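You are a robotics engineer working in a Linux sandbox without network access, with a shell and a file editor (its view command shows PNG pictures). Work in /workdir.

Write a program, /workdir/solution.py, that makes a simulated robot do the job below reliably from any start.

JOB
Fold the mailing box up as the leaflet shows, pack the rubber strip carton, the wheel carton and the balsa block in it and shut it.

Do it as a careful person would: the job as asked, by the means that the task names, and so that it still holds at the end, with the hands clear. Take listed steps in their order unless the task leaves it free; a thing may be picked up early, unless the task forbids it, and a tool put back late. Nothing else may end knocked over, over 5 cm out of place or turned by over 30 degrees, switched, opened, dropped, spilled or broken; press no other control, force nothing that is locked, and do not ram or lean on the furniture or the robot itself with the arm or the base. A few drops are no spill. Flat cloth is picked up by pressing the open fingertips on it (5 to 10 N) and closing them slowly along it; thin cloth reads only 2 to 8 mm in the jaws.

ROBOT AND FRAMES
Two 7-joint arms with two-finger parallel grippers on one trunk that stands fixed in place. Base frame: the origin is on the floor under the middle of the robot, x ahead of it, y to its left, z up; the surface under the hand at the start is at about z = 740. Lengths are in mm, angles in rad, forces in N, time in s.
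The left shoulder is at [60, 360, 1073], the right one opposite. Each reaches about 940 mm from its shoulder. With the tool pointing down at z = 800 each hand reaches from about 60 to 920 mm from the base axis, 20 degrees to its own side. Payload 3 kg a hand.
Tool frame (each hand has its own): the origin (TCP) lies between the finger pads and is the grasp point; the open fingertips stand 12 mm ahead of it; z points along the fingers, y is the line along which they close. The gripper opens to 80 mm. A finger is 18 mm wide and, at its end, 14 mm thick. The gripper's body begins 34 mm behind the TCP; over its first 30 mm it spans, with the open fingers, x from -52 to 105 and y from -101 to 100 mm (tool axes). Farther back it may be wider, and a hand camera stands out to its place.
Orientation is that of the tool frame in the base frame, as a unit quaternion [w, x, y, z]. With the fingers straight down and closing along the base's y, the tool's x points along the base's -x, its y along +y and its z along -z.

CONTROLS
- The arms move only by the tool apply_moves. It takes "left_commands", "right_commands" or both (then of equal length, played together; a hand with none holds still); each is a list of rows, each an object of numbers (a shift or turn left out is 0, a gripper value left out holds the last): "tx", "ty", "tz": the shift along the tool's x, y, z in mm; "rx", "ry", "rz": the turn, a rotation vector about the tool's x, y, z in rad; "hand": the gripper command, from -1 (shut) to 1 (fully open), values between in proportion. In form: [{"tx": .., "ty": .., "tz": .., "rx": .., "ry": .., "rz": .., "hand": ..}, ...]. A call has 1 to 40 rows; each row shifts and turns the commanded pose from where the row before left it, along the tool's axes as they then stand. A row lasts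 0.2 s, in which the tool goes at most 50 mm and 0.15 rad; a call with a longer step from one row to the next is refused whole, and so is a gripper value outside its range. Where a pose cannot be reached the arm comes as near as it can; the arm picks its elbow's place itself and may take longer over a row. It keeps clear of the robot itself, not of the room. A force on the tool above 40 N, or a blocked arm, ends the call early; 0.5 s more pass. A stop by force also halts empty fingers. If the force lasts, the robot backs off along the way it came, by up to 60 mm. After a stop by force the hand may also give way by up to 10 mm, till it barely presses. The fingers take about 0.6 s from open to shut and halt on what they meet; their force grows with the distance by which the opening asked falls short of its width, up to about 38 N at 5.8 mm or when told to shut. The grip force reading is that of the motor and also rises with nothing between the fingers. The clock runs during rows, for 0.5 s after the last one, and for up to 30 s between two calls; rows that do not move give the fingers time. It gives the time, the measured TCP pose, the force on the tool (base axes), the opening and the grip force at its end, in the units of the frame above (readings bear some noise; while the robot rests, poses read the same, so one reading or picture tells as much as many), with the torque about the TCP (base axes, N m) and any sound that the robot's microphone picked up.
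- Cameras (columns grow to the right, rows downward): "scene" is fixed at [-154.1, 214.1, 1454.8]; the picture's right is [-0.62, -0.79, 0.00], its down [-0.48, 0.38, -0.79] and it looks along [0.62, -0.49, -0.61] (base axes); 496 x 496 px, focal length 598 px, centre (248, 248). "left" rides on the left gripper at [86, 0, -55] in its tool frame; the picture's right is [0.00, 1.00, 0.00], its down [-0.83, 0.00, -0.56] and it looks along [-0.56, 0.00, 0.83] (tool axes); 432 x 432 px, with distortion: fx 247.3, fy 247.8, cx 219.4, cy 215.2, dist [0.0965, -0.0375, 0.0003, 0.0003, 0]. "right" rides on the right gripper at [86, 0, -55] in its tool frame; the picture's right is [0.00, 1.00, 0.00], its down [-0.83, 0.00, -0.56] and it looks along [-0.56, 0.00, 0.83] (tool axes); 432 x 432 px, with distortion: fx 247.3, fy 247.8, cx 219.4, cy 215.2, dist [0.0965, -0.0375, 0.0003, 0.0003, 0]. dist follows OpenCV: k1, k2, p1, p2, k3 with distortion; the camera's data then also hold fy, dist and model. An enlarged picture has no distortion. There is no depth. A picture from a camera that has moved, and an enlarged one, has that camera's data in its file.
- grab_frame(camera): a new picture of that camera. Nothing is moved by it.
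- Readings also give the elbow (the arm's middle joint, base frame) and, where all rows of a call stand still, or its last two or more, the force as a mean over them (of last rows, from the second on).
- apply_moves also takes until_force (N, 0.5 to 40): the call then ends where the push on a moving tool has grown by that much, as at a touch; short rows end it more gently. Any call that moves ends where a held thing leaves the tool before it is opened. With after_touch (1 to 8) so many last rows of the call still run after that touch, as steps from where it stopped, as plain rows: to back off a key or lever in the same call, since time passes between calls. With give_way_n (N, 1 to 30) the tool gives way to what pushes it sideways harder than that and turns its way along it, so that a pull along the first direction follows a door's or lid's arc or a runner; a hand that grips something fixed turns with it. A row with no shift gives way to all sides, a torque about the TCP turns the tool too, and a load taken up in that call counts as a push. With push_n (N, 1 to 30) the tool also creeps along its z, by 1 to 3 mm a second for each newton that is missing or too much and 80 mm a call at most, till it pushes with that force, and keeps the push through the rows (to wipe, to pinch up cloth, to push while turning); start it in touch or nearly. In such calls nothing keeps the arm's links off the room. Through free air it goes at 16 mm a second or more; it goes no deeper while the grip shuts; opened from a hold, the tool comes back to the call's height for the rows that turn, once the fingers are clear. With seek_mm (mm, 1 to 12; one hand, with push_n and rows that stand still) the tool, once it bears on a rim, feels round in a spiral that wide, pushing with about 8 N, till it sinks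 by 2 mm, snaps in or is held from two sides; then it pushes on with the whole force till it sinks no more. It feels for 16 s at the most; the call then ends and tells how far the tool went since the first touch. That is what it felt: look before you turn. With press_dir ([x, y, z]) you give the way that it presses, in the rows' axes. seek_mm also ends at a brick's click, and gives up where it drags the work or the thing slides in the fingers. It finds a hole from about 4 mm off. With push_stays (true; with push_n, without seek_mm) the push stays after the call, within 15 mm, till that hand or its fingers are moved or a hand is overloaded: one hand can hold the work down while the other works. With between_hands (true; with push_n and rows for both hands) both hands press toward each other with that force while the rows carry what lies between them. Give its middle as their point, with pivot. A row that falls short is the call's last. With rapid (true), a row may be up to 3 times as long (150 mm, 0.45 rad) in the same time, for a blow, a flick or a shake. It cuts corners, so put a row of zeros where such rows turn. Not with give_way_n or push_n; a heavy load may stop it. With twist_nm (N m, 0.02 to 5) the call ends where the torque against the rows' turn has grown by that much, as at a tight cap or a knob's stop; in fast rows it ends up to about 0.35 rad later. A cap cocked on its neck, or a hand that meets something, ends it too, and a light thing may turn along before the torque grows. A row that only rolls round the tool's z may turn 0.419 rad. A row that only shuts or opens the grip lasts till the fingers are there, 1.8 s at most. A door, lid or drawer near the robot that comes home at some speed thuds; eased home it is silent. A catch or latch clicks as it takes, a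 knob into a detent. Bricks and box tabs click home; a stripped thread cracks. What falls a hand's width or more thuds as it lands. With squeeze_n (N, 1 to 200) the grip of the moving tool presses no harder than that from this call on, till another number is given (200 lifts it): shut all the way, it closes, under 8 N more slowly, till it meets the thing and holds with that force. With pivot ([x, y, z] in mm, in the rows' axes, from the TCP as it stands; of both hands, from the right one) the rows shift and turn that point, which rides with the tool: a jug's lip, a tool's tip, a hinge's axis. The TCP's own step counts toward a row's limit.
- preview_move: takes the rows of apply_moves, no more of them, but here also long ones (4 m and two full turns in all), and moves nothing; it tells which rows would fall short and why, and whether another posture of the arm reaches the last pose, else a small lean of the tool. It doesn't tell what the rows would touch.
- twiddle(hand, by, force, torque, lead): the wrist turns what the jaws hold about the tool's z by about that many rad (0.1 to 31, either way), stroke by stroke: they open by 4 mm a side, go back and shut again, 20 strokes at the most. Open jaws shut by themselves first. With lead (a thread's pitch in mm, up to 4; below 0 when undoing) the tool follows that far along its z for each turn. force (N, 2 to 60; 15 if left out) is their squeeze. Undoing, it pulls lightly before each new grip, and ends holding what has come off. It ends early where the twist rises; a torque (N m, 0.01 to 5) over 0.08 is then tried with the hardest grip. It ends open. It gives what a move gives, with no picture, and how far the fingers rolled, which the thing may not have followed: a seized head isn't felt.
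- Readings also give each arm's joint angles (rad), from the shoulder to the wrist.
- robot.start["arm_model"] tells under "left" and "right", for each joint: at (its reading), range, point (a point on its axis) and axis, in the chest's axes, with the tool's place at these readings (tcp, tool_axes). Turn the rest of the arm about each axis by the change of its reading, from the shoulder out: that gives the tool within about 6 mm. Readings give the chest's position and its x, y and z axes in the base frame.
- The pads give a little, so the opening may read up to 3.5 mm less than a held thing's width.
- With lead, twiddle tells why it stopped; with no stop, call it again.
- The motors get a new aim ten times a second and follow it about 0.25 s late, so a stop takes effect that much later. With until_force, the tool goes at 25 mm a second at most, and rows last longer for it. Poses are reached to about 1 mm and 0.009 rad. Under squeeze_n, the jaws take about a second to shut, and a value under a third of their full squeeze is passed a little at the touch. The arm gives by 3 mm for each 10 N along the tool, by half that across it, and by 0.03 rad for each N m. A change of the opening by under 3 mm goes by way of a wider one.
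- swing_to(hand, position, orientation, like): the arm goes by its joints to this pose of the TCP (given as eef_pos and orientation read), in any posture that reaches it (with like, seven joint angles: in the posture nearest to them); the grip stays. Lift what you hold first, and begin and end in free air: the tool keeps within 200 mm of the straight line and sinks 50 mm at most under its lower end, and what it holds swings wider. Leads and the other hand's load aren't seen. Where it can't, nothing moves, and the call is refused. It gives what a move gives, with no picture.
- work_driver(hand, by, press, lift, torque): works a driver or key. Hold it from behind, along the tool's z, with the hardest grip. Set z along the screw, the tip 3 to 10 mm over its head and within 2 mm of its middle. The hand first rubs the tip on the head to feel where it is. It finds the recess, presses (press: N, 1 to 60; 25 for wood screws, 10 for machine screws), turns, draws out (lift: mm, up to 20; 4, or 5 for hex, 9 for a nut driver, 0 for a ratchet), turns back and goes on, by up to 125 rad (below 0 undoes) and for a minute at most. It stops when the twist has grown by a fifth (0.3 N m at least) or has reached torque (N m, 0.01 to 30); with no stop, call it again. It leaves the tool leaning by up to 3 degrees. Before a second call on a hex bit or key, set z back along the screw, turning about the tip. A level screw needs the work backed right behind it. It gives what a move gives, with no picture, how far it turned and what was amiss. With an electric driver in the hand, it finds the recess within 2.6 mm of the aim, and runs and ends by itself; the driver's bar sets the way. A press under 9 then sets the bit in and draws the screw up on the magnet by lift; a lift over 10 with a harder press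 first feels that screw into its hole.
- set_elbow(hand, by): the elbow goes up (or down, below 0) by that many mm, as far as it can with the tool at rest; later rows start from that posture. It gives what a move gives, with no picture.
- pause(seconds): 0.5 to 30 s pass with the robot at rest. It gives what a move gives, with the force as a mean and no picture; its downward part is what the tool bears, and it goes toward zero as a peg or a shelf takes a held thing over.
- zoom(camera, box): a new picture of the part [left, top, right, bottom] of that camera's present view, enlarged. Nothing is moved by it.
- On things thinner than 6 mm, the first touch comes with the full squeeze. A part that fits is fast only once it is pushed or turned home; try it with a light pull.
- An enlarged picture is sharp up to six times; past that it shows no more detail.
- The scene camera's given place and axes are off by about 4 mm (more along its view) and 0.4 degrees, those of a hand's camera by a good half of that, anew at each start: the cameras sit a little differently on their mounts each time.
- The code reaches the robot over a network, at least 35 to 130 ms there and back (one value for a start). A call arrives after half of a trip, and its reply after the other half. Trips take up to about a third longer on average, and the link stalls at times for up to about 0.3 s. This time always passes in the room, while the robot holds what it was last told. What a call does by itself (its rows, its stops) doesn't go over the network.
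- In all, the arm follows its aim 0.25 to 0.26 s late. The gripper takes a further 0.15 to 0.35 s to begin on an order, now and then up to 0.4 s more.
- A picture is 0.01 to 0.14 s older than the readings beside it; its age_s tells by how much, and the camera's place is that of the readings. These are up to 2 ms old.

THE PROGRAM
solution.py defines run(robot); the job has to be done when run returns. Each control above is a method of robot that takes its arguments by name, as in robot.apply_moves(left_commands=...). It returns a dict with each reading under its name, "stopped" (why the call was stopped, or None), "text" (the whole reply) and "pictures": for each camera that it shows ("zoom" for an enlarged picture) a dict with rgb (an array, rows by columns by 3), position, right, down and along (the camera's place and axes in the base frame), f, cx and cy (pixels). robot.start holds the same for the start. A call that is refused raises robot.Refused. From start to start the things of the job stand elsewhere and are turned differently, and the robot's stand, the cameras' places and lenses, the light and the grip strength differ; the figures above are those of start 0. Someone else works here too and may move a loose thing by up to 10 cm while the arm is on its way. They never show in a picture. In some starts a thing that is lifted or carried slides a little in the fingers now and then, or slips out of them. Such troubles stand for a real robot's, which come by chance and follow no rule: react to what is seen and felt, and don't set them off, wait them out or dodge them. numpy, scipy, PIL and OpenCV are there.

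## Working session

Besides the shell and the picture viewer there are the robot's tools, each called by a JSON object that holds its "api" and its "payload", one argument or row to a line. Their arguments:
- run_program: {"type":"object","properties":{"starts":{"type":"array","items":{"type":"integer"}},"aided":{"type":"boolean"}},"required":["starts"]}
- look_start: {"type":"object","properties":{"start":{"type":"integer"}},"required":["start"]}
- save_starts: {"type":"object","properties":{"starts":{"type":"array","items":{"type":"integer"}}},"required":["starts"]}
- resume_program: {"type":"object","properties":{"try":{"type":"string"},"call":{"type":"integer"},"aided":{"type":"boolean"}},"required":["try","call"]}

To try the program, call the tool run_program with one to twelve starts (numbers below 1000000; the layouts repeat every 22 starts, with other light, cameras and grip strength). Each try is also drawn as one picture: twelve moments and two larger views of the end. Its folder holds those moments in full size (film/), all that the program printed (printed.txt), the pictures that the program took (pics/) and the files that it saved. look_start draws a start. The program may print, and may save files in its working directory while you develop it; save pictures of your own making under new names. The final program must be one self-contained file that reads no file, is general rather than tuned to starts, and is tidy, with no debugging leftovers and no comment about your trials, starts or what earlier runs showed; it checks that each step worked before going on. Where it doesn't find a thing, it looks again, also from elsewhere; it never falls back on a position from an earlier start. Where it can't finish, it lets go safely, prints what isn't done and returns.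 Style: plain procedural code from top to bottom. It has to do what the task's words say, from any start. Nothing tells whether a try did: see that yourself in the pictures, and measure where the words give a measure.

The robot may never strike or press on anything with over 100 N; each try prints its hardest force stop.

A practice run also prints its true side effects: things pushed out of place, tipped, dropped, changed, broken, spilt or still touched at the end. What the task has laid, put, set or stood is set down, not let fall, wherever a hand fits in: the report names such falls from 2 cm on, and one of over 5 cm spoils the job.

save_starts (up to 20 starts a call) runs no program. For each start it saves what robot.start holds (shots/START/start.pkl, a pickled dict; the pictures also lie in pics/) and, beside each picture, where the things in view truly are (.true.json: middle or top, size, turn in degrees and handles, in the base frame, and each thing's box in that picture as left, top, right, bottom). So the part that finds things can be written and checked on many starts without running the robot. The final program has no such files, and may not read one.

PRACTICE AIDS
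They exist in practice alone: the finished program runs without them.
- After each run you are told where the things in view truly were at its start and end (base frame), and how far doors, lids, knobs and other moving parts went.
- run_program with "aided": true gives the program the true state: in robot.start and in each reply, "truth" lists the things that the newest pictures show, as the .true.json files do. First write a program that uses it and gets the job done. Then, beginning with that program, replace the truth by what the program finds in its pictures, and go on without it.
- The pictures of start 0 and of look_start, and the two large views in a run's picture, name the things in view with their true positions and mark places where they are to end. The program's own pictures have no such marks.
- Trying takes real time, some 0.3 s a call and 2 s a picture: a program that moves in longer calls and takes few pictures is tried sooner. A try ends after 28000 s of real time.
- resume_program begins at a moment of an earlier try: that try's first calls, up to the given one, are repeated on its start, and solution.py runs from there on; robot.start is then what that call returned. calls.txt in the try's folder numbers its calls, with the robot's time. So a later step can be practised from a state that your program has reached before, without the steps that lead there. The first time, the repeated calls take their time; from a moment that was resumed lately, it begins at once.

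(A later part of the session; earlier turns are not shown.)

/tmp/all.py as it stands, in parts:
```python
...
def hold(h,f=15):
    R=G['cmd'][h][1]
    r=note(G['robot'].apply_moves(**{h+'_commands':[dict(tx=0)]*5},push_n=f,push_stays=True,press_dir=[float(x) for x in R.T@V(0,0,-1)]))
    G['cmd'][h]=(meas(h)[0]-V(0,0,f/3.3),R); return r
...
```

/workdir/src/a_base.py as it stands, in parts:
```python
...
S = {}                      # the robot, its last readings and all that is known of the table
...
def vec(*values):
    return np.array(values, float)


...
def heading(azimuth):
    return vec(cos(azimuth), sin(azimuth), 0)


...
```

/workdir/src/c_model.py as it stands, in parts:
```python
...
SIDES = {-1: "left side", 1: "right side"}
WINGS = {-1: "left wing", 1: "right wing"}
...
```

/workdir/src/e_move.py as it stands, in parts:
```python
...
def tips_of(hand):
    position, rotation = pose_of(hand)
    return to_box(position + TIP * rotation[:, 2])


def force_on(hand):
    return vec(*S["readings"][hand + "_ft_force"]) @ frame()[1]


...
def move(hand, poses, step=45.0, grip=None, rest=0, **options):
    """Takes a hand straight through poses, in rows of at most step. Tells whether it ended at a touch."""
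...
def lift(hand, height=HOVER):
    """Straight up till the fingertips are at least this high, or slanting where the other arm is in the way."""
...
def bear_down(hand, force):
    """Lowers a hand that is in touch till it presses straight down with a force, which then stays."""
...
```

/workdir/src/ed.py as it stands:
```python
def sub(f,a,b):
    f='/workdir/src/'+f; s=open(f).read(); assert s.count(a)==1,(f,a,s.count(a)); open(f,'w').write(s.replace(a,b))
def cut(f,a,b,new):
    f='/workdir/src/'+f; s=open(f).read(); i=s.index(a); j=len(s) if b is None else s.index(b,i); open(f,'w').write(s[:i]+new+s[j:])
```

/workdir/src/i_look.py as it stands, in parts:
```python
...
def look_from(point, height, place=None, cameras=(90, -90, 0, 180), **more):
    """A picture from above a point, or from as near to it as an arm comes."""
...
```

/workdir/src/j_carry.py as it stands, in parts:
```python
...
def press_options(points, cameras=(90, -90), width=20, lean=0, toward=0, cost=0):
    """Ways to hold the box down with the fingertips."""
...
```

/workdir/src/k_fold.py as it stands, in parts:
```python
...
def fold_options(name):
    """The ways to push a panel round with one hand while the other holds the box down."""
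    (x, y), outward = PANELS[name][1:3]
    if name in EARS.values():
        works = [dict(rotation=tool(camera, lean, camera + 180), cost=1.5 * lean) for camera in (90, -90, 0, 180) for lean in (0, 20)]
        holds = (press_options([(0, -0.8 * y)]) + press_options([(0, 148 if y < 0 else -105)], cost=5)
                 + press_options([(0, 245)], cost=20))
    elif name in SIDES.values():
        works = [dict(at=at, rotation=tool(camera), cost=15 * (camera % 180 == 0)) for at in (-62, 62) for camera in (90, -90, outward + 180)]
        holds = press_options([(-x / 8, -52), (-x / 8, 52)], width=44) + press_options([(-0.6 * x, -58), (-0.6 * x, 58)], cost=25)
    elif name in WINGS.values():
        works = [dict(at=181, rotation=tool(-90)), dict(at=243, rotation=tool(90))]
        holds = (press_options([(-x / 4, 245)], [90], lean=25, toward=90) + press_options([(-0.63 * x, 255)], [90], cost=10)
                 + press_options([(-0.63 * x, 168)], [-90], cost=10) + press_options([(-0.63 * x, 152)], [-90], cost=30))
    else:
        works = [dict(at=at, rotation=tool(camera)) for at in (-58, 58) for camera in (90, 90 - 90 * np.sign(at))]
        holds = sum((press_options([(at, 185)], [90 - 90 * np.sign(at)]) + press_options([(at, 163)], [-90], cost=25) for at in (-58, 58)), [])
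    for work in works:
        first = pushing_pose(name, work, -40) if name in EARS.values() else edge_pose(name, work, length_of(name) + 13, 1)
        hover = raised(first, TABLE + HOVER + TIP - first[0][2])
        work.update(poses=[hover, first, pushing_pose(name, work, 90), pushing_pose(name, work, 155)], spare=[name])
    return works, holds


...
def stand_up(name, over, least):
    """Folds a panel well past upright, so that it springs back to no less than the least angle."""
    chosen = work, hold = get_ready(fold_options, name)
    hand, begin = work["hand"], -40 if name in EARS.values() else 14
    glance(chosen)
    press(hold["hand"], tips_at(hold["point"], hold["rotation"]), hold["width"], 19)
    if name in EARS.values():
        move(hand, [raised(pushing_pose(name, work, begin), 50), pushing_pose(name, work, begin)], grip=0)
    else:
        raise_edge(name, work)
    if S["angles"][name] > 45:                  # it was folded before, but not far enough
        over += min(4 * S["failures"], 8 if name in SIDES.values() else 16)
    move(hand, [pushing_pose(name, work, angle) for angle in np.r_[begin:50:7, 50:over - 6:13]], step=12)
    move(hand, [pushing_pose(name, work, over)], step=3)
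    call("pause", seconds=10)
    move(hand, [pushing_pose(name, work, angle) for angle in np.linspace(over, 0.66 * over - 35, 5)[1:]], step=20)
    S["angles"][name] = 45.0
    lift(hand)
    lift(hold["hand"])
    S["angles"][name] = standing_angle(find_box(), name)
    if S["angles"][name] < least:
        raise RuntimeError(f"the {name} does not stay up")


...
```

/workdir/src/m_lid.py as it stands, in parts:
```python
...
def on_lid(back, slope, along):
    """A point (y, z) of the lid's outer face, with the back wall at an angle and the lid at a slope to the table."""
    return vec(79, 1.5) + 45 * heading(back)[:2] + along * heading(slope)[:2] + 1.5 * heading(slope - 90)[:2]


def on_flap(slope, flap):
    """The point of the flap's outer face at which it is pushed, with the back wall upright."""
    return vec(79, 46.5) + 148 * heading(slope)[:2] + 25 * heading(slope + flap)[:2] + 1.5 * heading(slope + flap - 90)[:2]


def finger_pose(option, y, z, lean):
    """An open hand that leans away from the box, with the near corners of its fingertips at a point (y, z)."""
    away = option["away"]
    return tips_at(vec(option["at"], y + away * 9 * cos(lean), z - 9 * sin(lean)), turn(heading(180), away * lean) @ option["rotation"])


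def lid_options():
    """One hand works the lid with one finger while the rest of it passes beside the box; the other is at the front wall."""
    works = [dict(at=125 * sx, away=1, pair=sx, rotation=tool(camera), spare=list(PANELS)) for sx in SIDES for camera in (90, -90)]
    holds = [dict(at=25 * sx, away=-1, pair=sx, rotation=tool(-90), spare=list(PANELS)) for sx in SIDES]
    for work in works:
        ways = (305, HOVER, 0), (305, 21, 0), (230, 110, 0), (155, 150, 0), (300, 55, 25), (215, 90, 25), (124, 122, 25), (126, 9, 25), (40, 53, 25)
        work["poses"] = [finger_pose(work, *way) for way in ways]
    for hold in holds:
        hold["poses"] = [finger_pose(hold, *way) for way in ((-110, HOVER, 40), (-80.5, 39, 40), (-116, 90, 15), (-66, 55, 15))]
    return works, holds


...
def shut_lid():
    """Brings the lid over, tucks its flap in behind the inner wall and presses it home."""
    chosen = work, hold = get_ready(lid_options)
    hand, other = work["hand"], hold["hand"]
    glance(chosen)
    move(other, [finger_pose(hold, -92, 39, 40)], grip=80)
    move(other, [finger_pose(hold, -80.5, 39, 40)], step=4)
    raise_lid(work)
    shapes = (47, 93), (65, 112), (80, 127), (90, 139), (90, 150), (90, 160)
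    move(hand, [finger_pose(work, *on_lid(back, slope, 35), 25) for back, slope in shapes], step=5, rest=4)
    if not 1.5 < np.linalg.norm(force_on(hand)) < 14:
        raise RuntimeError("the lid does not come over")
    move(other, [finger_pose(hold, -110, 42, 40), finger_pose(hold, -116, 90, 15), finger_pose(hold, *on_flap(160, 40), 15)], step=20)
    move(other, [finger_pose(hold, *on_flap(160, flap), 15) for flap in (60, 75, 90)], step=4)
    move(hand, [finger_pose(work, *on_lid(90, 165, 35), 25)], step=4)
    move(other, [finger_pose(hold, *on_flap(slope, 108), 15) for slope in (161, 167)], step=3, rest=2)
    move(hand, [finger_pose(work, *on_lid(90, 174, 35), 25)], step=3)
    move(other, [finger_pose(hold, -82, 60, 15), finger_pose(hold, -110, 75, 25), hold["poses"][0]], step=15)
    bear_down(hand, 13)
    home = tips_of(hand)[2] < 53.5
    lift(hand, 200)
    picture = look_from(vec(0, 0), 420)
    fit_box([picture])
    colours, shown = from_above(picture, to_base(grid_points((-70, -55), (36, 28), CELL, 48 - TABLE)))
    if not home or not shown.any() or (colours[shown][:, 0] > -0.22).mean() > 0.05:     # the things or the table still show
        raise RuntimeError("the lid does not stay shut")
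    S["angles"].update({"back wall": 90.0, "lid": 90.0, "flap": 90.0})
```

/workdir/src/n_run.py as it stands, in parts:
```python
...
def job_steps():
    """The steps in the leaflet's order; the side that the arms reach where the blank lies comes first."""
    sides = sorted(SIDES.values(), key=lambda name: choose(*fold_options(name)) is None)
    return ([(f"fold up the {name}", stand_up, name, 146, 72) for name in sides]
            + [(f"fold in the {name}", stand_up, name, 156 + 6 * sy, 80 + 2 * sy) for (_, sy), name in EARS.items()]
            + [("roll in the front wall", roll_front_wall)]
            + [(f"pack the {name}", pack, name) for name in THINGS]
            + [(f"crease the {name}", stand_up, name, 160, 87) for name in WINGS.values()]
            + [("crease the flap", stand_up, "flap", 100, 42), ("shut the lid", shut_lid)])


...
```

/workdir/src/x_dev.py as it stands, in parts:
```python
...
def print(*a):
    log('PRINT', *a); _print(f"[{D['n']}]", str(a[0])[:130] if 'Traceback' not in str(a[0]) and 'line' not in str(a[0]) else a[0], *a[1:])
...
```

```bash
cd /workdir/src; grep -n "=====\|PRINT\|STOP" ../runs/067_start40/log.txt | tail -8; ./lg 067_start40 430 545 200
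```

```text
339:[344 684s] ===== 11 crease the left wing
370:[375 736s] ===== 12 crease the right wing
372:[375 736s] PRINT crease the right wing: no safe way for the arms
404:[406 791s] ===== 13 crease the flap
435:[437 848s] ===== 14 shut the lid
462:[467 916s] PRINT shut the lid: the lid does not stay shut
494:[504 1000s] PRINT shut the lid: the lid does not stay shut
529:[541 1077s] PRINT The box is packed and shut.
430 l [-57 282 28] F [0 4 0] w 0 | o [0 -6 18] | LS89 RS89 LF90 RF90 LB94 RB91 FW89 WT80 IW99 LW88 RW94 FL101 | [8 3] yaw 2
431 l [-57 282 28] F [-1 3 -1] w 0 | o [0 -6 18] | | [8 3] yaw 2
432 l [-58 312 12] F [1 0 -1] w 0 | o [2 -5 18] | FL59 | [8 3] yaw 2
433 l [-60 314 130] F [-1 0 0] w 0 | o [-1 -6 19] | | [8 3] yaw 2
434 r [56 191 128] F [0 0 1] w 20 | o [0 0 0] | | [7 3] yaw 2
434 go l0@0,120 r-
437 fit True (120, 134) moved [6.8 3.7 2.] [-0. -0.3] yaw -0.2
437 angle flap 59.0 score 0.18 | LS89 RS89 LF90 RF90 LB94 RB91 FW89 WT80 IW99 LW88 RW94 FL59
437 done crease the flap cpu 2 LS89 RS89 LF90 RF90 LB94 RB91 FW89 WT80 IW99 LW88 RW94 FL59 [-0. -0.3] yaw -0.2
437 ===== 14 shut the lid
437 go l-90@-125 r-90@-25
441 fit True (71, 125) moved [-0.1 0.5 0.1] [0. -0.8] yaw -0.3
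442 r [-26 -98 33] F [0 0 0] w 80 | o [1 0 0] | | [0 -1] yaw 0
443 r [-25 -87 34] F [0 -1 0] w 80 | o [0 1 0] | | [0 0] yaw 0
444 l [-127 314 20] F [0 0 0] w 80 | o [0 -1 0] | | [0 1] yaw 0
445 l [-125 285 26] F [0 1 1] w 80 | o [0 -2 0] | FW90 FL85 | [1 0] yaw 1
446 l [-124 165 151] F [0 1 2] w 80 | o [0 -2 -1] | LID62 FL95 | [2 1] yaw 1
447 l [-126 316 50] F [0 0 0] w 80 | o [0 0 0] | FW89 LID25 FL59 | [2 2] yaw 1
448 l [-126 135 119] F [0 1 0] w 80 | o [0 -1 0] | FW90 LID76 | [2 2] yaw 1 tilt 1
449 l [-125 138 5] F [-2 1 0] w 80 | o [0 0 -1] | BW5 LID67 | [3 1] yaw 0
450 l [-124 135 6] F [0 1 0] w 80 | o [1 -2 1] | LID70 | [4 1] yaw 1
451 l [-124 132 5] F [0 2 -1] w 80 | o [0 -3 -1] | RF91 BW6 LID69 | [4 0] yaw 1
452 l [-124 131 5] F [-1 6 0] w 80 | o [0 -6 1] | | [5 -2] yaw 1
453 l [-124 88 49] F [-1 3 0] w 80 | o [0 -3 -1] | RF90 BW83 LID50 | [4 0] yaw 1
454 l [-125 130 66] F [0 0 0] w 80 | o [0 0 0] | FW89 BW40 LID41 | [3 2] yaw 1
455 l [-125 54 57] F [1 1 3] w 80 | o [1 -2 0] | LB90 FW90 BW86 LID80 | [2 2] yaw 2
456 r [-25 -93 87] F [0 0 0] w 80 | o [0 0 4] | LB89 FW89 | [2 2] yaw 2
457 r [-24 -80 72] F [0 -2 0] w 80 | o [0 1 3] | FL62 | [2 3] yaw 2
458 l [-125 53 54] F [1 -1 4] w 80 | o [0 -1 -1] | LID84 FL59 | [2 3] yaw 2
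459 r [-25 -73 54] F [1 -2 6] w 80 | o [0 1 4] | BW87 LID90 FL27 | [2 3] yaw 2
460 l [-125 53 52] F [-1 2 10] w 80 | o [0 -2 5] | | [2 3] yaw 2
461 r [-24 -117 125] F [0 0 0] w 80 | o [-1 0 10] | FW90 BW88 LID87 FL38 | [2 3] yaw 2
462 l [-125 52 52] F [0 -1 12] w 80 | o [-1 -1 0] | FW89 | [2 3] yaw 2
463 l [-124 54 202] F [0 0 0] w 80 | o [1 1 0] | LID51 FL45 | [3 -1] yaw 4
463 go r90@0,0 l-
467 fit True (57, 62) moved [2.5 2.1 3.2] [0.2 -2.9] yaw 0.5
467 PRINT shut the lid: the lid does not stay shut
467 go l-90@0,0 r-
471 fit True (62, 62) moved [1. -2.8 0.2] [-0.4 0.] yaw 0.3
471 go l90@-125 r-90@-25
475 fit True (56, 62) moved [0.2 0.7 -0.3] [-0.6 -0.6] yaw 0.6
476 r [-25 -97 34] F [0 1 0] w 80 | o [0 1 0] | RB88 BW50 | [-1 -1] yaw 1
477 r [-25 -87 33] F [0 0 0] w 80 | o [1 0 0] | BW49 | [0 1] yaw 0
478 l [-126 315 21] F [-1 0 0] w 80 | o [1 0 0] | | [0 2] yaw 0
479 l [-125 284 28] F [1 1 0] w 80 | o [0 0 0] | | [0 2] yaw 0
480 l [-124 165 150] F [0 0 1] w 80 | o [1 1 0] | | [0 2] yaw 0
481 l [-125 315 50] F [1 0 0] w 80 | o [0 0 0] | | [0 2] yaw 0
482 l [-124 135 119] F [-1 1 0] w 80 | o [0 0 0] | | [0 2] yaw 0
483 l [-125 139 6] F [1 0 0] w 80 | o [0 0 1] | | [0 2] yaw 0
484 l [-125 134 5] F [0 0 -1] w 80 | o [0 0 1] | | [0 2] yaw 0
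485 l [-125 132 6] F [0 -1 0] w 80 | o [0 0 0] | | [0 2] yaw 0
486 l [-125 130 6] F [0 1 0] w 80 | o [0 -1 0] | | [0 2] yaw 0
487 l [-125 127 5] F [1 0 0] w 80 | o [0 -1 0] | | [0 2] yaw 0
488 l [-125 125 6] F [0 -1 0] w 80 | o [0 0 0] | | [0 2] yaw 0
489 l [-125 122 6] F [0 0 0] w 80 | o [0 0 1] | | [0 2] yaw 0
490 l [-126 90 50] F [0 1 0] w 80 | o [0 -1 -1] | FW90 BW81 LID52 | [0 1] yaw 1
491 l [-125 131 66] F [0 0 -1] w 80 | o [0 -1 0] | FW89 BW49 LID51 | [0 2] yaw 1
492 l [-125 54 57] F [0 0 4] w 80 | o [0 -1 1] | FW90 BW86 LID79 | [0 1] yaw 1
493 r [-25 -92 88] F [0 0 -1] w 80 | o [0 -1 3] | FW89 LID80 | [0 1] yaw 1
494 r [-24 -79 72] F [0 -4 0] w 80 | o [1 1 4] | LID79 FL63 | [-1 2] yaw 1
495 l [-125 53 54] F [0 0 4] w 80 | o [0 0 0] | LID85 FL57 | [-1 2] yaw 1
496 r [-25 -73 54] F [-2 0 7] w 80 | o [0 1 -1] | BW87 LID90 FL29 | [-1 2] yaw 1
497 l [-125 52 52] F [-4 4 9] w 80 | o [-1 -3 4] | BW88 LID88 | [-1 2] yaw 1
498 r [-24 -117 125] F [-1 1 -1] w 80 | o [-1 0 8] | LB90 BW90 LID86 FL39 | [-1 2] yaw 1
499 l [-124 51 52] F [0 1 11] w 80 | o [0 0 0] | FL40 | [-1 2] yaw 1
500 l [-127 56 201] F [0 0 0] w 80 | o [0 0 1] | LB89 LID53 FL45 | [0 -3] yaw 3
500 go r-90@0,0 l-
504 fit True (56, 62) moved [0.2 -1.2 2.3] [-0. -1.6] yaw 0.3
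504 PRINT shut the lid: the lid does not stay shut
504 go r0@0,0 l-
506 fit True (58, 62) moved [0.2 1.1 -0.2] [-0.4 -2.7] yaw 0.5
506 go l-90@-125 r-90@-25
510 fit True (58, 62) moved [-0.2 -1.4 -0.2] [-0. -1.3] yaw 0.7
511 r [-26 -99 32] F [0 0 2] w 80 | o [-1 0 0] | BW51 RW93 | [0 -1] yaw 1
512 r [-24 -88 33] F [0 0 0] w 80 | o [1 1 1] | | [0 0] yaw 1
513 l [-126 314 21] F [0 0 0] w 80 | o [0 0 1] | | [0 0] yaw 1
514 l [-125 284 25] F [0 0 0] w 80 | o [0 0 0] | | [0 0] yaw 1
515 l [-126 166 149] F [1 0 0] w 80 | o [0 0 1] | | [0 0] yaw 1
516 l [-126 315 49] F [0 0 0] w 80 | o [-1 0 0] | | [0 0] yaw 1
517 l [-125 134 118] F [1 0 0] w 80 | o [-1 -1 1] | | [0 0] yaw 1
518 l [-125 138 5] F [0 -1 1] w 80 | o [0 0 -1] | | [0 0] yaw 1
519 l [-125 134 5] F [0 0 1] w 80 | o [0 0 0] | | [0 0] yaw 1
520 l [-125 132 5] F [0 0 0] w 80 | o [0 1 0] | | [0 0] yaw 1
521 l [-125 129 4] F [1 0 1] w 80 | o [0 0 0] | | [0 0] yaw 1
522 l [-125 127 6] F [0 0 0] w 80 | o [0 0 0] | | [0 0] yaw 1
523 l [-125 124 5] F [0 0 0] w 80 | o [0 0 0] | | [0 0] yaw 1
524 l [-125 122 5] F [1 0 -1] w 80 | o [0 -1 -1] | | [0 0] yaw 1
525 l [-125 91 50] F [-1 1 0] w 80 | o [0 -2 0] | FW90 BW77 LID56 | [0 0] yaw 1
526 l [-124 132 67] F [0 0 0] w 80 | o [0 -1 0] | FW89 BW51 LID53 | [0 1] yaw 1
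527 l [-125 55 58] F [1 0 4] w 80 | o [0 1 0] | FW90 BW85 LID76 | [-1 1] yaw 1
528 r [-25 -93 88] F [0 -1 0] w 80 | o [1 0 4] | FW89 LID78 | [-1 1] yaw 1
529 r [-24 -79 72] F [2 -2 1] w 80 | o [0 1 3] | LID77 FL74 | [-1 1] yaw 1
530 l [-125 54 57] F [-1 5 8] w 80 | o [0 -3 0] | BW87 LID76 FL77 | [-1 1] yaw 1
531 r [-25 -75 52] F [0 -4 0] w 80 | o [0 3 5] | BW86 LID83 FL95 | [-1 1] yaw 1
532 l [-125 54 54] F [-3 6 13] w 80 | o [0 -5 -2] | | [-1 1] yaw 1
533 r [-24 -116 125] F [0 0 -1] w 80 | o [-1 1 8] | BW87 LID90 FL88 | [-1 1] yaw 1
534 l [-125 53 52] F [1 -1 8] w 80 | o [-1 0 0] | LID91 | [-1 1] yaw 1
535 l [-125 53 50] F [0 0 11] w 80 | o [1 2 -1] | LID94 FL86 | [-1 1] yaw 1
536 l [-124 52 201] F [0 0 0] w 80 | o [0 0 -1] | RW92 | [-1 1] yaw 1
536 go l-90@0,0 r-
539 fit True (56, 62) moved [-4.4 14.1 0.7] [1. -13.9] yaw -0.0
539 done shut the lid cpu 5 LS89 RS89 LF90 RF90 LB89 RB90 FW89 WT80 IW99 BW87 LID94 LW88 RW92 FL86 [1. -13.9] yaw -0.0
539 go l- r-
541 PRINT The box is packed and shut.
```

```bash
cd /workdir/src; for r in 23 25 32 30; do echo == $r; grep "PRINT\|STOP\|===== 14" ../runs/067_start$r/log.txt | awk '/===== 14/{f=1} f' | cut -c1-170; done; ./lg 067_start23 515 532 200;  ./lg 067_start25 432 451 200
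```

```text
== 23
[502 947s] ===== 14 shut the lid
[531 1015s] PRINT shut the lid: the lid does not stay shut
[544 1046s] PRINT shut the lid: the left hand did not get through: out of reach
[545 1047s] PRINT shut the lid: the left hand did not get through: out of reach
[546 1048s] PRINT shut the lid: the left hand did not get through: out of reach
[548 1050s] PRINT shut the lid: the left hand did not get through: out of reach
[549 1051s] PRINT shut the lid: the left hand did not get through: out of reach
[550 1051s] PRINT shut the lid: the left hand did not get through: out of reach
[551 1052s] PRINT withdraw the hands: the left hand did not get through: out of reach
[551 1052s] PRINT Not done: shut the lid
== 25
[421 797s] ===== 14 shut the lid
[450 863s] PRINT shut the lid: the lid does not stay shut
[485 937s] PRINT shut the lid: the lid does not stay shut
[521 1015s] PRINT shut the lid: the lid does not stay shut
[558 1100s] PRINT shut the lid: the lid does not stay shut
[575 1138s] PRINT shut the lid: no safe way for the arms
[579 1152s] PRINT shut the lid: no safe way for the arms
[604 1209s] PRINT shut the lid: the lid does not come over
[609 1220s] PRINT Not done: shut the lid
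== 32
[474 972s] ===== 14 shut the lid
[502 1032s] PRINT shut the lid: the lid does not stay shut
[539 1117s] PRINT shut the lid: the lid does not stay shut
[577 1199s] PRINT shut the lid: the lid does not stay shut
[615 1280s] PRINT shut the lid: the lid does not stay shut
[649 1349s] PRINT shut the lid: no safe way for the arms
[674 1403s] PRINT shut the lid: the lid does not come over
[700 1459s] PRINT shut the lid: the lid does not come over
[705 1469s] PRINT Not done: shut the lid
== 30
[400 784s] ===== 14 shut the lid
[429 848s] PRINT shut the lid: the lid does not come over
[439 864s] PRINT shut the lid: the box is not where it was
[446 878s] PRINT shut the lid: the box is not to be seen
[454 892s] STOP apply_moves stopped in row 3 (right hand): the force on the tool passed its limit at 40 N (the readings are from after the
[454 892s] PRINT shut the lid: the right hand did not get through: stopped in row 3 (right hand): the force on the tool passed its limit at 40 N (the readings are from af
[461 910s] PRINT shut the lid: the box is not to be seen
[469 929s] STOP apply_moves stopped in row 3 (right hand): the force on the tool passed its limit at 40 N (the readings are from after the
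[469 929s] PRINT shut the lid: the right hand did not get through: stopped in row 3 (right hand): the force on the tool passed its limit at 40 N (the readings are from af
[478 947s] PRINT shut the lid: the box is not where it was
[481 954s] PRINT Not done: shut the lid
515 l [125 137 5] F [0 2 0] w 80 | o [-1 0 0] | LS90 RS90 LF90 RF90 LB94 RB94 FW89 WT80 IW98 BW6 LID67 LW87 RW95 FL59 | [-1 0] yaw 0
516 l [125 134 5] F [1 3 -1] w 79 | o [0 -2 -1] | FW90 LID69 | [-2 -1] yaw 0
517 l [125 132 5] F [1 3 0] w 79 | o [0 -4 0] | | [-1 -2] yaw 0
518 l [126 130 5] F [1 4 0] w 79 | o [-1 -5 0] | BW7 | [-1 -3] yaw 0
519 l [125 87 50] F [0 2 1] w 79 | o [1 -3 0] | WT81 BW82 LID52 | [-2 -1] yaw 0
520 l [125 129 66] F [0 0 0] w 79 | o [0 -1 0] | FW89 BW40 LID42 | [-1 0] yaw 0
521 l [125 54 58] F [0 1 4] w 79 | o [0 0 0] | RB90 FW90 BW85 LID77 | [-1 1] yaw -1
522 r [25 -92 88] F [0 1 0] w 80 | o [1 -1 3] | RB89 FW89 LID78 | [-1 1] yaw -1
523 r [25 -79 72] F [-1 -3 1] w 80 | o [0 1 4] | FL72 | [-1 1] yaw -1
524 l [125 53 56] F [1 1 4] w 79 | o [0 1 0] | BW86 LID82 FL60 | [-1 1] yaw -1
525 r [26 -75 55] F [0 -3 5] w 80 | o [0 0 1] | FW90 BW87 LID89 RW94 FL38 | [-1 3] yaw -1
526 l [125 52 52] F [-1 3 10] w 80 | o [0 -3 3] | FW89 LID88 FL36 | [-1 3] yaw -1
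527 r [26 -117 125] F [0 1 0] w 80 | o [0 -1 11] | RB90 BW89 LID87 FL39 | [-1 3] yaw -1
528 l [125 54 201] F [1 0 0] w 80 | o [0 0 0] | RB89 LID50 FL48 | [-4 -6] yaw -5
528 go l-90@0,0 r-
531 fit True (61, 62) moved [-1.6 -7.2 -4.7] [1.1 -0.7] yaw -0.4
531 PRINT shut the lid: the lid does not stay shut
531 go r90@0,0 l-
432 l [125 135 118] F [0 1 0] w 80 | o [0 -1 0] | LS89 RS90 LF90 RF90 LB94 RB93 FW90 WT80 IW99 LID77 LW83 RW96 FL54 | [-1 0] yaw 0
433 l [125 138 6] F [-1 0 0] w 80 | o [0 -1 1] | FW89 IW98 BW4 LID68 | [-2 1] yaw 0
434 l [126 135 6] F [0 1 0] w 80 | o [0 -2 -1] | FW90 BW5 LID70 | [-2 0] yaw 0
435 l [126 132 6] F [-1 3 1] w 80 | o [0 -3 -1] | BW6 LID69 | [-2 -1] yaw -1
436 l [125 131 6] F [0 4 -1] w 80 | o [-1 -3 0] | LF91 | [-2 -2] yaw -1
437 l [126 129 5] F [1 7 1] w 80 | o [-1 -7 0] | FW91 BW7 | [-2 -4] yaw -1
438 l [126 86 50] F [0 1 0] w 80 | o [-1 -2 -1] | FW90 BW83 LID50 | [-2 0] yaw -1
439 l [126 131 66] F [0 1 0] w 80 | o [1 0 -1] | LF90 FW89 WT81 BW39 LID41 | [-2 1] yaw -1
440 l [125 55 58] F [0 1 5] w 80 | o [0 0 0] | RB90 BW85 LID77 | [-2 2] yaw -1
441 r [24 -93 87] F [1 1 -1] w 80 | o [0 1 5] | RB89 | [-2 2] yaw -1
442 r [25 -80 71] F [1 -3 0] w 80 | o [-1 1 4] | RW95 FL73 | [-2 2] yaw -1
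443 l [125 53 55] F [2 0 5] w 80 | o [0 -1 0] | BW87 LID82 FL55 | [-2 2] yaw -1
444 r [26 -74 55] F [0 -2 4] w 80 | o [0 1 1] | LID89 FL36 | [-2 4] yaw -1
445 l [125 52 52] F [-1 3 10] w 80 | o [1 -2 3] | BW88 LID88 FL34 | [-2 4] yaw -1
446 r [27 -118 124] F [0 1 0] w 80 | o [0 1 11] | RB90 BW89 LID87 FL36 | [-2 4] yaw -1
447 l [125 52 200] F [-1 0 0] w 80 | o [-1 0 0] | LID51 FL44 | [-5 -4] yaw -4
447 go l90@0,0 r-
450 fit True (62, 62) moved [-2. -5. -4.] [-0.5 -0.9] yaw 0.2
450 PRINT shut the lid: the lid does not stay shut
450 go r0@0,0 l-
```

```bash
cd /workdir/src; ./lg 067_start32 486 503 200;  ./lg 067_start30 405 440 200
```

```text
486 l [-125 139 4] F [0 0 0] w 80 | o [0 -1 0] | LS90 RS89 LF90 RF90 LB95 RB95 FW89 WT81 IW98 BW5 LID66 LW87 RW88 FL57 | [4 1] yaw 1
487 l [-125 135 5] F [0 1 0] w 80 | o [0 -1 0] | BW6 LID68 | [5 0] yaw 1
488 l [-124 132 5] F [-1 3 -1] w 80 | o [0 -3 1] | FW90 LID69 | [5 0] yaw 1
489 l [-124 130 5] F [-1 6 1] w 80 | o [0 -5 0] | BW7 | [5 -2] yaw 1
490 l [-124 87 49] F [0 3 2] w 80 | o [0 -2 0] | BW83 LID47 | [5 0] yaw 1
491 l [-126 129 66] F [0 0 0] w 80 | o [0 -1 0] | FW89 BW40 LID41 | [4 1] yaw 1
492 l [-124 56 57] F [1 0 5] w 80 | o [0 -1 0] | LB89 BW85 LID77 | [4 1] yaw 1
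493 r [-25 -92 87] F [-1 0 0] w 80 | o [0 -1 4] | BW86 LID78 | [4 1] yaw 1
494 r [-24 -78 72] F [0 -2 0] w 80 | o [1 1 6] | BW85 FL72 | [4 2] yaw 1
495 l [-125 56 56] F [-1 0 5] w 80 | o [0 0 0] | BW86 LID79 FL68 | [4 2] yaw 1
496 r [-25 -73 54] F [-1 0 6] w 80 | o [1 -2 2] | BW87 LID90 LW88 FL29 | [4 2] yaw 1
497 l [-125 54 52] F [0 5 11] w 80 | o [-3 -4 6] | BW88 LID89 FL27 | [4 2] yaw 1
498 r [-23 -118 127] F [0 0 0] w 80 | o [2 1 12] | LB90 BW90 LID86 FL39 | [4 3] yaw 1
499 l [-125 53 200] F [0 0 -1] w 80 | o [0 1 0] | LB89 LID51 FL45 | [6 -4] yaw 4
499 go l-90@0,0 r-
502 fit True (62, 62) moved [6.3 -3.9 3.7] [-0.5 -0.1] yaw 0.2
502 PRINT shut the lid: the lid does not stay shut
502 go r90@0,0 l-
405 l [-98 29 22] F [0 1 0] w 3 | o [0 -1 0] | LS90 RS90 LF90 RF90 LB93 RB95 FW90 WT80 IW99 LW84 RW95 FL55 | [-1 0] yaw -1
406 l [-127 -162 22] F [0 0 1] w 3 | o [1 1 -1] | FW89 | [-35 -203] yaw -8
407 l [-98 28 23] F [1 1 0] w 30 | o [0 0 0] | | [-1 0] yaw 0
408 l [-96 30 129] F [1 0 0] w 30 | o [0 0 0] | | [-1 0] yaw 0
408 go r0@0,120 l-
411 fit True (114, 134) moved [-2.7 1. 0.1] [1.7 -1.] yaw -0.1
411 go l90@125 r-90@25
415 fit True (74, 123) moved [0.6 0. -0.1] [1.1 -1.1] yaw 0.0
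416 r [27 -100 34] F [0 0 1] w 80 | o [0 -1 0] | | [1 -1] yaw 0
417 r [25 -89 33] F [0 0 0] w 80 | o [0 1 0] | | [1 -1] yaw 0
418 l [125 315 20] F [0 0 1] w 80 | o [1 0 1] | | [1 -1] yaw 0
419 l [125 285 27] F [1 2 1] w 80 | o [0 -2 1] | FW90 FL83 | [-1 -2] yaw 0
420 l [125 166 151] F [0 2 3] w 80 | o [-1 -2 0] | LID61 FL94 | [-1 -2] yaw 0
421 l [126 316 52] F [0 0 0] w 80 | o [0 -1 0] | FW89 LID24 FL56 | [-1 0] yaw 0
422 l [125 135 119] F [0 1 0] w 80 | o [0 -1 0] | FW90 LID76 | [-1 -1] yaw -1
423 l [125 138 5] F [0 2 0] w 80 | o [-1 -1 0] | BW4 LID68 | [-3 -1] yaw 0
424 l [124 134 5] F [-1 1 1] w 80 | o [0 -1 0] | BW5 LID69 | [-4 -1] yaw 0
425 l [125 132 6] F [1 4 0] w 80 | o [0 -3 0] | BW6 | [-4 -1] yaw 0
426 l [125 131 6] F [0 5 0] w 80 | o [0 -4 0] | | [-4 -3] yaw 0
427 l [126 88 49] F [0 2 0] w 80 | o [0 -3 -1] | IW98 BW79 LID51 FL55 | [-3 -2] yaw -1
428 l [125 130 67] F [0 0 0] w 80 | o [1 -1 0] | FW89 BW39 LID41 | [-4 0] yaw -1
429 l [128 61 69] F [-2 16 28] w 80 | o [-2 -10 -1] | LF91 RF91 FW91 WT81 BW81 LID52 | [-2 -6] yaw -1
429 PRINT shut the lid: the lid does not come over
430 r [24 -104 33] F [0 0 -1] w 80 | o [0 10 28] | LF90 RF90 FW89 WT80 BW82 LID51 | [-3 -7] yaw -2
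431 r [25 -105 132] F [0 1 0] w 80 | o [0 6 26] | BW83 LID50 | [-3 -8] yaw -2
432 l [125 55 130] F [-1 0 0] w 80 | o [0 -2 0] | BW52 LID49 | [-12 -28] yaw -10
432 go l90@0,0 r-
435 fit True (46, 62) moved [-7.3 2. -10.3] [-0.5 -39.8] yaw -2.7
435 go l90@-125 r-90@-25
439 fit False (28, 62) moved [0. 0. 0.] [-0.5 -39.8] yaw -2.7
439 PRINT shut the lid: the box is not where it was
440 r [-25 -116 132] F [0 0 0] w 80 | o [0 1 1] | LS88 LB92 LID41 LW77 | [0 -40] yaw -3
440 go r-90@0,0 l-
```

```bash
cd /workdir/src; for r in 23 25 26 30 32 40; do echo == $r; awk '/===== 11/{f=1} /===== 14/{f=0} f' ../runs/067_start$r/log.txt | python3 -c "
import sys,re
last={}
out=[]
for l in sys.stdin:
    if ' go ' in l and '@0,1' not in l: out.append(l.split(' go ')[1].strip())
    if '=====' in l: out.append('\n'+l.split('=====')[1].strip()[10:])
    if ' angle ' in l: out.append('seen'+l.split(' angle ')[1].split('score')[0].split()[-1])
    for k,v in re.findall(r'\b(LW|RW|FL)(-?\d+)',l):
        if last.get(k)!=v and int(v)>45: out.append(k+v)
        last[k]=v
print(' '.join(out))
"; done
```

```text
== 23

the left wing r-90@181 l90@23,245 LW138 LW157 LW158 LW95 LW94 seen94.0 
the right wing l90@-96,28 r- l90@243 r-90@-58,168 LW87 RW140 RW159 RW160 RW96 RW95 seen95.0 
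the flap l90@-96,28 r- l0@58 r180@-58,185 FL91 FL101 FL102 FL59 seen60.0
== 25

the left wing r-90@181 l90@58,255 LW140 LW159 LW160 LW96 LW95 seen95.0 
the right wing l90@243 r-90@-58,168 LW89 LW87 LW86 RW142 RW160 RW96 seen95.0 
the flap l90@58 r-90@-58,163 LW84 FL68 FL82 FL83 LW83 seen36.0 l90@58 r-90@-58,163 FL52 FL48 FL52 FL46 FL84 FL91 FL52 seen54.0
== 26

the left wing l90@243 r-90@58,168 LW142 LW161 LW96 seen96.0 
the right wing r-90@181 l90@-23,245 RW140 RW161 RW162 RW97 seen97.0 
the flap l90@-58 r-90@58,163 RW89 RW86 l180@-58 r0@58,185 FL92 FL102 FL103 FL60 seen61.0
== 30

the left wing r-90@181 l90@23,245 LW140 LW158 LW159 LW95 seen95.0 
the right wing l90@243 r-90@-58,152 LW90 RW141 RW158 RW159 RW95 seen94.0 
the flap l90@58 r-90@-58,163 LW88 LW85 LW84 FL87 FL94 FL55 seen57.0
== 32

the left wing l90@243 r-90@58,168 LW139 LW158 LW159 LW95 seen93.0 
the right wing l90@-96,28 r- l90@243 r-90@-58,168 LW88 LW87 RW140 RW161 RW162 RW97 seen96.0 
the flap l180@-58 r0@58,185 l90@-58 r-90@58,163 RW88 FL88 FL96 FL97 FL56 seen54.0
== 40

the left wing r-90@181 l90@23,245 LW142 LW158 LW95 seen93.0 
the right wing r-90@181 l90@-23,245 l90@243 r-90@-58,168 LW88 RW136 RW157 RW158 RW94 seen94.0 
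the flap l180@-58 r0@58,185 FL91 FL101 FL59 seen59.0
```

```bash
cd /workdir/src; ./lg 067_start32 526 540 200; ./lg 067_start32 564 578 200; ./lg 067_start32 600 616 200; ./lg 067_start25 474 486 200; ./lg 067_start25 546 559 200
```

```text
526 l [125 54 58] F [-1 0 3] w 80 | o [0 -1 -1] | LS90 RS89 LF90 RF90 LB89 RB89 FW89 WT81 IW98 BW86 LID77 LW88 RW88 FL45 | [2 0] yaw 0
527 r [24 -91 87] F [0 -1 0] w 80 | o [-1 -1 2] | LID78 | [2 0] yaw 0
528 r [25 -79 72] F [0 -4 0] w 80 | o [0 1 3] | BW85 FL71 | [2 1] yaw 0
529 l [125 53 54] F [0 1 3] w 80 | o [0 0 0] | BW86 LID84 FL57 | [2 1] yaw -1
530 r [25 -73 54] F [-1 -2 6] w 80 | o [0 0 0] | BW87 LID90 FL27 | [3 2] yaw 0
531 l [125 52 52] F [-1 4 8] w 80 | o [0 -3 5] | BW88 LID89 | [3 2] yaw 0
532 r [26 -116 126] F [0 0 0] w 80 | o [1 -2 6] | RB90 BW90 LID86 FL39 | [3 2] yaw 0
533 l [125 50 52] F [-1 1 10] w 80 | o [0 0 0] | | [3 2] yaw 0
534 l [125 50 52] F [1 0 12] w 80 | o [-1 0 -1] | | [3 2] yaw 0
535 l [127 49 200] F [1 0 -1] w 80 | o [1 0 0] | RB88 LID53 FL44 | [0 -4] yaw -3
535 go r-90@0,0 l-
539 fit True (55, 62) moved [0. -3.3 -2.7] [0.2 -0.7] yaw -0.3
539 PRINT shut the lid: the lid does not stay shut
539 go l0@0,0 r-
564 l [125 54 57] F [0 1 3] w 80 | o [0 -1 0] | LS90 RS89 LF90 RF90 LB89 RB89 FW89 WT81 IW98 BW86 LID80 LW88 RW88 FL44 | [2 2] yaw 0
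565 r [24 -92 85] F [0 -1 0] w 80 | o [-1 -1 2] | LID82 | [2 2] yaw 0
566 r [25 -78 71] F [0 0 0] w 80 | o [-1 0 3] | FL45 | [2 2] yaw 0
567 l [125 54 54] F [-1 0 4] w 80 | o [0 0 0] | LID86 | [2 2] yaw 0
568 r [25 -74 54] F [-1 0 4] w 80 | o [0 1 0] | BW88 LID89 FL30 | [2 2] yaw 0
569 l [126 53 53] F [-1 4 10] w 80 | o [0 -3 3] | BW89 LID88 | [2 2] yaw 0
570 r [29 -118 125] F [0 -2 0] w 80 | o [-1 3 10] | RB90 BW91 LID86 FL39 | [2 2] yaw 0
571 l [125 52 52] F [0 -1 10] w 80 | o [-1 1 0] | BW90 | [2 2] yaw 0
572 l [125 52 52] F [-1 -2 12] w 80 | o [0 0 0] | | [2 2] yaw 0
573 l [127 54 202] F [1 0 -2] w 80 | o [0 0 0] | RB88 LID53 FL44 | [0 -2] yaw -2
573 go r-180@0,0 l-
577 fit True (56, 62) moved [-0.6 -1.5 -2.4] [1.1 -0.1] yaw 0.3
577 PRINT shut the lid: the lid does not stay shut
577 go l0@0,0 r-
600 l [-125 89 50] F [0 1 0] w 80 | o [1 -2 0] | LS90 RS89 LF90 RF90 LB89 RB88 FW89 WT81 IW98 BW82 LID54 LW88 RW88 FL44 | [1 1] yaw 1
601 l [-126 131 66] F [-1 -1 0] w 80 | o [0 1 1] | BW52 LID53 | [1 1] yaw 1
602 l [-124 54 59] F [-1 -1 5] w 80 | o [0 0 0] | BW85 LID76 | [1 1] yaw 1
603 r [-26 -92 86] F [1 0 0] w 80 | o [1 0 3] | LS89 BW86 LID78 | [1 1] yaw 1
604 r [-25 -79 71] F [0 -2 0] w 80 | o [0 2 4] | LID79 FL68 | [1 2] yaw 1
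605 l [-124 54 54] F [-1 0 4] w 80 | o [0 -1 0] | LID85 FL56 | [1 2] yaw 1
606 r [-25 -72 54] F [-2 -1 6] w 80 | o [0 0 0] | BW87 LID90 FL28 | [1 3] yaw 1
607 l [-124 53 52] F [1 3 9] w 80 | o [0 -3 4] | BW88 LID88 FL29 | [1 3] yaw 1
608 r [-22 -117 124] F [0 0 0] w 80 | o [1 0 9] | LB90 BW90 LID86 FL38 | [1 3] yaw 1
609 l [-124 52 52] F [0 3 10] w 80 | o [0 0 1] | BW91 | [1 3] yaw 1
610 l [-124 51 52] F [0 1 12] w 80 | o [0 0 0] | | [1 3] yaw 1
611 l [-126 59 204] F [-1 0 0] w 80 | o [0 -1 0] | LB89 LID54 FL44 | [2 1] yaw 2
611 go r0@0,0 l-
615 fit True (57, 62) moved [0.7 2.1 1.3] [1.1 -0.9] yaw 0.3
615 PRINT shut the lid: the lid does not stay shut
615 go l-90@0,0 r-
474 l [125 54 57] F [0 0 5] w 80 | o [0 1 0] | LS89 RS90 LF90 RF90 LB88 RB89 FW89 WT81 IW98 BW85 LID78 LW87 RW95 FL48 | [1 0] yaw -1
475 r [26 -93 87] F [1 -1 0] w 80 | o [0 0 4] | BW86 LID79 | [1 1] yaw -1
476 r [25 -80 72] F [0 -3 0] w 80 | o [-2 1 3] | LID80 FL61 | [1 1] yaw -1
477 l [125 53 55] F [-1 1 4] w 80 | o [1 0 0] | BW87 LID84 FL55 | [1 1] yaw -1
478 r [25 -73 55] F [0 1 4] w 80 | o [0 0 0] | LID89 FL32 | [1 2] yaw -1
479 l [126 53 52] F [-1 3 12] w 80 | o [0 -2 4] | BW88 LID88 FL30 | [1 2] yaw -1
480 r [25 -118 125] F [0 0 0] w 80 | o [2 -2 7] | RB90 BW89 LID87 FL36 | [1 2] yaw -1
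481 l [126 52 52] F [0 1 13] w 80 | o [1 0 0] | BW90 LID86 | [1 2] yaw -1
482 l [127 52 202] F [0 1 0] w 80 | o [0 0 1] | LID53 FL44 | [0 -4] yaw -3
482 go l0@0,0 r-
485 fit True (60, 62) moved [1.2 -3. -3.] [0.1 -0.5] yaw 0.1
485 PRINT shut the lid: the lid does not stay shut
485 go r-90@0,0 l-
546 l [125 131 65] F [-1 1 -1] w 80 | o [0 0 0] | LS89 RS90 LF90 RF90 LB88 RB90 FW89 WT81 IW98 BW51 LID53 LW87 RW95 FL44 | [2 1] yaw -1
547 l [125 55 58] F [0 -2 5] w 80 | o [0 0 1] | RB89 BW85 LID76 | [3 1] yaw -1
548 r [25 -94 87] F [0 0 0] w 80 | o [0 -1 4] | BW86 LID79 | [3 1] yaw -1
549 r [25 -81 72] F [1 -3 0] w 80 | o [-1 0 3] | FL64 | [3 2] yaw -1
550 l [125 54 55] F [-1 0 4] w 80 | o [-1 0 0] | BW87 LID82 FL55 | [3 2] yaw -1
551 r [25 -74 55] F [-2 -2 4] w 80 | o [0 0 1] | LID89 FL32 | [3 2] yaw -1
552 l [125 53 52] F [-1 4 8] w 80 | o [-1 -3 4] | BW88 LID88 FL31 | [3 2] yaw -1
553 r [25 -117 124] F [-1 0 0] w 80 | o [0 0 8] | RB90 BW90 LID86 FL37 | [3 2] yaw -1
554 l [125 52 52] F [0 -1 11] w 80 | o [0 0 1] | | [3 2] yaw -1
555 l [126 53 200] F [0 0 0] w 80 | o [-1 0 -1] | LID54 FL44 | [2 -2] yaw -3
555 go l-90@0,0 r-
558 fit True (59, 62) moved [2. -2. -2.7] [0.4 0.6] yaw -0.2
558 PRINT shut the lid: the lid does not stay shut
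558 go r0@0,0 l-
```

```bash
cd /workdir/src; python3 - <<'E'
exec(open('ed.py').read())
sub('m_lid.py','''    """The point of the flap's outer face at which it is pushed, with the back wall upright."""
    return vec(79, 46.5) + 148 * heading(slope)[:2] + 25 * heading(slope + flap)[:2] + 1.5 * heading(slope + flap - 90)[:2]''',
'''    """The point of the flap's outer face at which it is pushed, with the back wall against its ears."""
    return vec(82, 46.5) + 148 * heading(slope)[:2] + 29 * heading(slope + flap)[:2] + 1.5 * heading(slope + flap - 90)[:2]''')
cut('m_lid.py','    shapes = (47, 93)','    picture = look_from(vec(0, 0), 420)','''    shapes = (47, 93, 35), (65, 112, 38), (80, 127, 46), (86, 139, 54), (86, 152, 62)
    move(hand, [finger_pose(work, *on_lid(*shape), 25) for shape in shapes], step=5, rest=4)
    if np.linalg.norm(force_on(hand)) > 14:
        raise RuntimeError("the lid does not come over")
    move(other, [finger_pose(hold, -110, 42, 40), finger_pose(hold, -116, 105, 15), finger_pose(hold, *on_flap(152, 35), 15)], step=20)
    move(other, [finger_pose(hold, *on_flap(152, flap), 15) for flap in (50, 65, 80, 95, 105)], step=4, rest=2)
    for slope in (158, 165):
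        move(other, [finger_pose(hold, *on_flap(slope, 105), 15)], step=3)
        move(hand, [finger_pose(work, *on_lid(86, slope - 2, 62), 25)], step=3)
    move(hand, [finger_pose(work, *on_lid(86, 171, 62), 25)], step=3, rest=2)
    move(other, [finger_pose(hold, -82, 60, 15), finger_pose(hold, -110, 75, 25), hold["poses"][0]], step=15)
    bear_down(hand, 13)
    home = tips_of(hand)[2] < 53.5
    move(hand, [finger_pose(work, 35, 66, 25), finger_pose(work, 135, 75, 25)], step=20)      # clear of a lid that springs back
    lift(hand, 200)
''')
sub('m_lid.py','(126, 9, 25), (40, 53, 25)','(126, 9, 25), (20, 53, 25)')
sub('m_lid.py','(-116, 90, 15), (-66, 55, 15)','(-116, 105, 15), (-57, 88, 15), (-63, 55, 15)')
sub('n_run.py','name, 160, 87) for name in WINGS','name, 170, 92) for name in WINGS')
sub('k_fold.py','''press_options([(-0.63 * x, 255)], [90], cost=10)
                 + press_options([(-0.63 * x, 168)], [-90], cost=10) + press_options([(-0.63 * x, 152)], [-90], cost=30))''',
'''press_options([(-0.53 * x, 255)], [90], cost=10)
                 + press_options([(-0.53 * x, 168)], [-90], cost=10) + press_options([(-0.53 * x, 152)], [-90], cost=30))''')
sub('k_fold.py','''press_options([(at, 163)], [-90], cost=25) for at in (-58, 58)), [])''','''press_options([(at, 163)], [-90], cost=25) for at in (-49, 49)), [])''')
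sub('k_fold.py','over += min(4 * S["failures"], 8 if name in SIDES.values() else 16)','over = min(over + 4 * S["failures"], 154 if name in SIDES.values() else 176)')
E
cat dry.sh; cat dry.py fake.py; ls ../runs/055_start13/ ../runs/050_start13; grep "=====" ../runs/055_start13/log.txt ../runs/050_start13/log.txt
```

```text
cd /workdir/src; export OMP_NUM_THREADS=1 OPENBLAS_NUM_THREADS=1; (python3 dry.py $1 > /tmp/d1.txt 2>&1 &  python3 dry.py $2 > /tmp/d2.txt 2>&1; wait); cat /tmp/d1.txt /tmp/d2.txt
import sys,time; sys.path.insert(0,'/workdir/src')
exec(open('/workdir/src/vt.py').read())
sys.path.insert(0,'/workdir/dev'); from truths import truth
def go(c):
    if c is None: raise RuntimeError('infeasible')
def carry(way,place): print('\n    carry',way[0]['hand'][0],way[0]['sx'],place,end=' '); S['box']=place
def transfer(name,w): S['things'][name]=w['place']
def drag(name,way,place): print('\n    drag',S['things'][name],place,short(way[0]),way[0]['cost']*2,end=' '); S['things'][name]=place
def short(o): return o['hand'][0]+str(round(np.degrees(np.arctan2(*o['rotation'][1::-1,0]))))+(f"@{o['at']}" if 'at' in o else '')+(f"@{o['point'][1]:.0f}" if 'point' in o else '') if 'rotation' in o else '-'
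for n in [int(a) for a in sys.argv[1:]] or LAY:
    d=load(n); S['box']=d['box']; t0=time.time()
    for name in THINGS:
        t=d['T'].get(name) or truth(n)[name]; S['things'][name]=vec(*t['centre'][:2],t['yaw'])
    map_table(d['P']); print('\n==',n,S['box'],end=' ')
    for title,step,*a in job_steps():
        f={stand_up:fold_options,roll_front_wall:roll_options,pack:pack_options,shut_lid:lid_options}[step]
        if f is None: continue
        if step is pack:
            try: pack(*a); print(a[0][:2],end=' | ')
            except RuntimeError: print('\n    FAIL',title,S['things'].pop(a[0]),end=' '); S['packed'].append(a[0])
            continue
        try: w,h=get_ready(f,*a[:1]); print(''.join(x[0] for x in title.split()[-3:] if x not in('the','up','in')),short(w),short(h),end=' | ')
        except RuntimeError: print('\n    FAIL',title,S['things'].get(a[0]) if a else '',end=' ')
        if step is stand_up: S['angles'][a[0]]=a[2]+2
        if step is pack: del S['things'][a[0]]; S['packed'].append(a[0])
        if step is roll_front_wall: S["angles"].update({"front wall": 89.0, "wall top": 87.0, "inner wall": 94.0})
    print(round(time.time()-t0),'s',flush=True)
# a kinematic stand-in for the robot, to try planning offline
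import sys; sys.path.insert(0,'/workdir/dev')
from truths import *
class Fake:
    class Refused(Exception): pass
    def __init__(s,n,ns):
        s.start=start(n); s.ns=ns; s.r={k:v for k,v in s.start.items() if k!='pictures'}; s.start['truth']=list(truth(n).values()); s.n=0; s.log=[]
    def put(s,h,q):
        ns=s.ns; F=ns['link_frames'](h,q)[7]; x,y,z,w=ns['Rotation'].from_matrix(F[:3,:3]).as_quat()
        s.r.update({h+'_joint angles':list(q),h+'_eef_pos':list(F[:3,3]),h+'_orientation':[w,x,y,z]})
    def rep(s): return dict(s.r,stopped=None,text='',pictures={'left':{},'right':{}})
    def swing_to(s,hand,position,orientation,like): s.put(hand,np.array(like)); s.log.append(hand[0]); s.r['t']+=2; return s.rep()
    def grab_frame(s,camera): return s.rep()
    def apply_moves(s,**k):
        ns=s.ns
        for h in ('left','right'):
            q=np.array(s.r[h+'_joint angles']); F=ns['link_frames'](h,q)[7]; p,R=F[:3,3],F[:3,:3]
            for row in k.get(h+'_commands',[]):
                p=p+R@[row.get(a,0) for a in('tx','ty','tz')]; R=R@ns['Rotation'].from_rotvec([row.get(a,0) for a in('rx','ry','rz')]).as_matrix(); q,ok=ns['joints_for'](h,(p,R),q); s.r['t']+=0.2
                if not ok: print('unreached',h,p)
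            s.put(h,q)
        return s.rep()
../runs/050_start13:
calls.txt
film
film.png
log.txt
pics
pics.pkl
printed.txt
solution.py
state13.pkl
state14.pkl

../runs/055_start13/:
calls.txt
film
film.png
log.txt
pics
pics.pkl
printed.txt
solution.py
state14.pkl
../runs/055_start13/log.txt:[342 713s] ===== 13 crease the flap
../runs/050_start13/log.txt:[307 643s] ===== 12 crease the right wing
../runs/050_start13/log.txt:[342 713s] ===== 13 crease the flap
```

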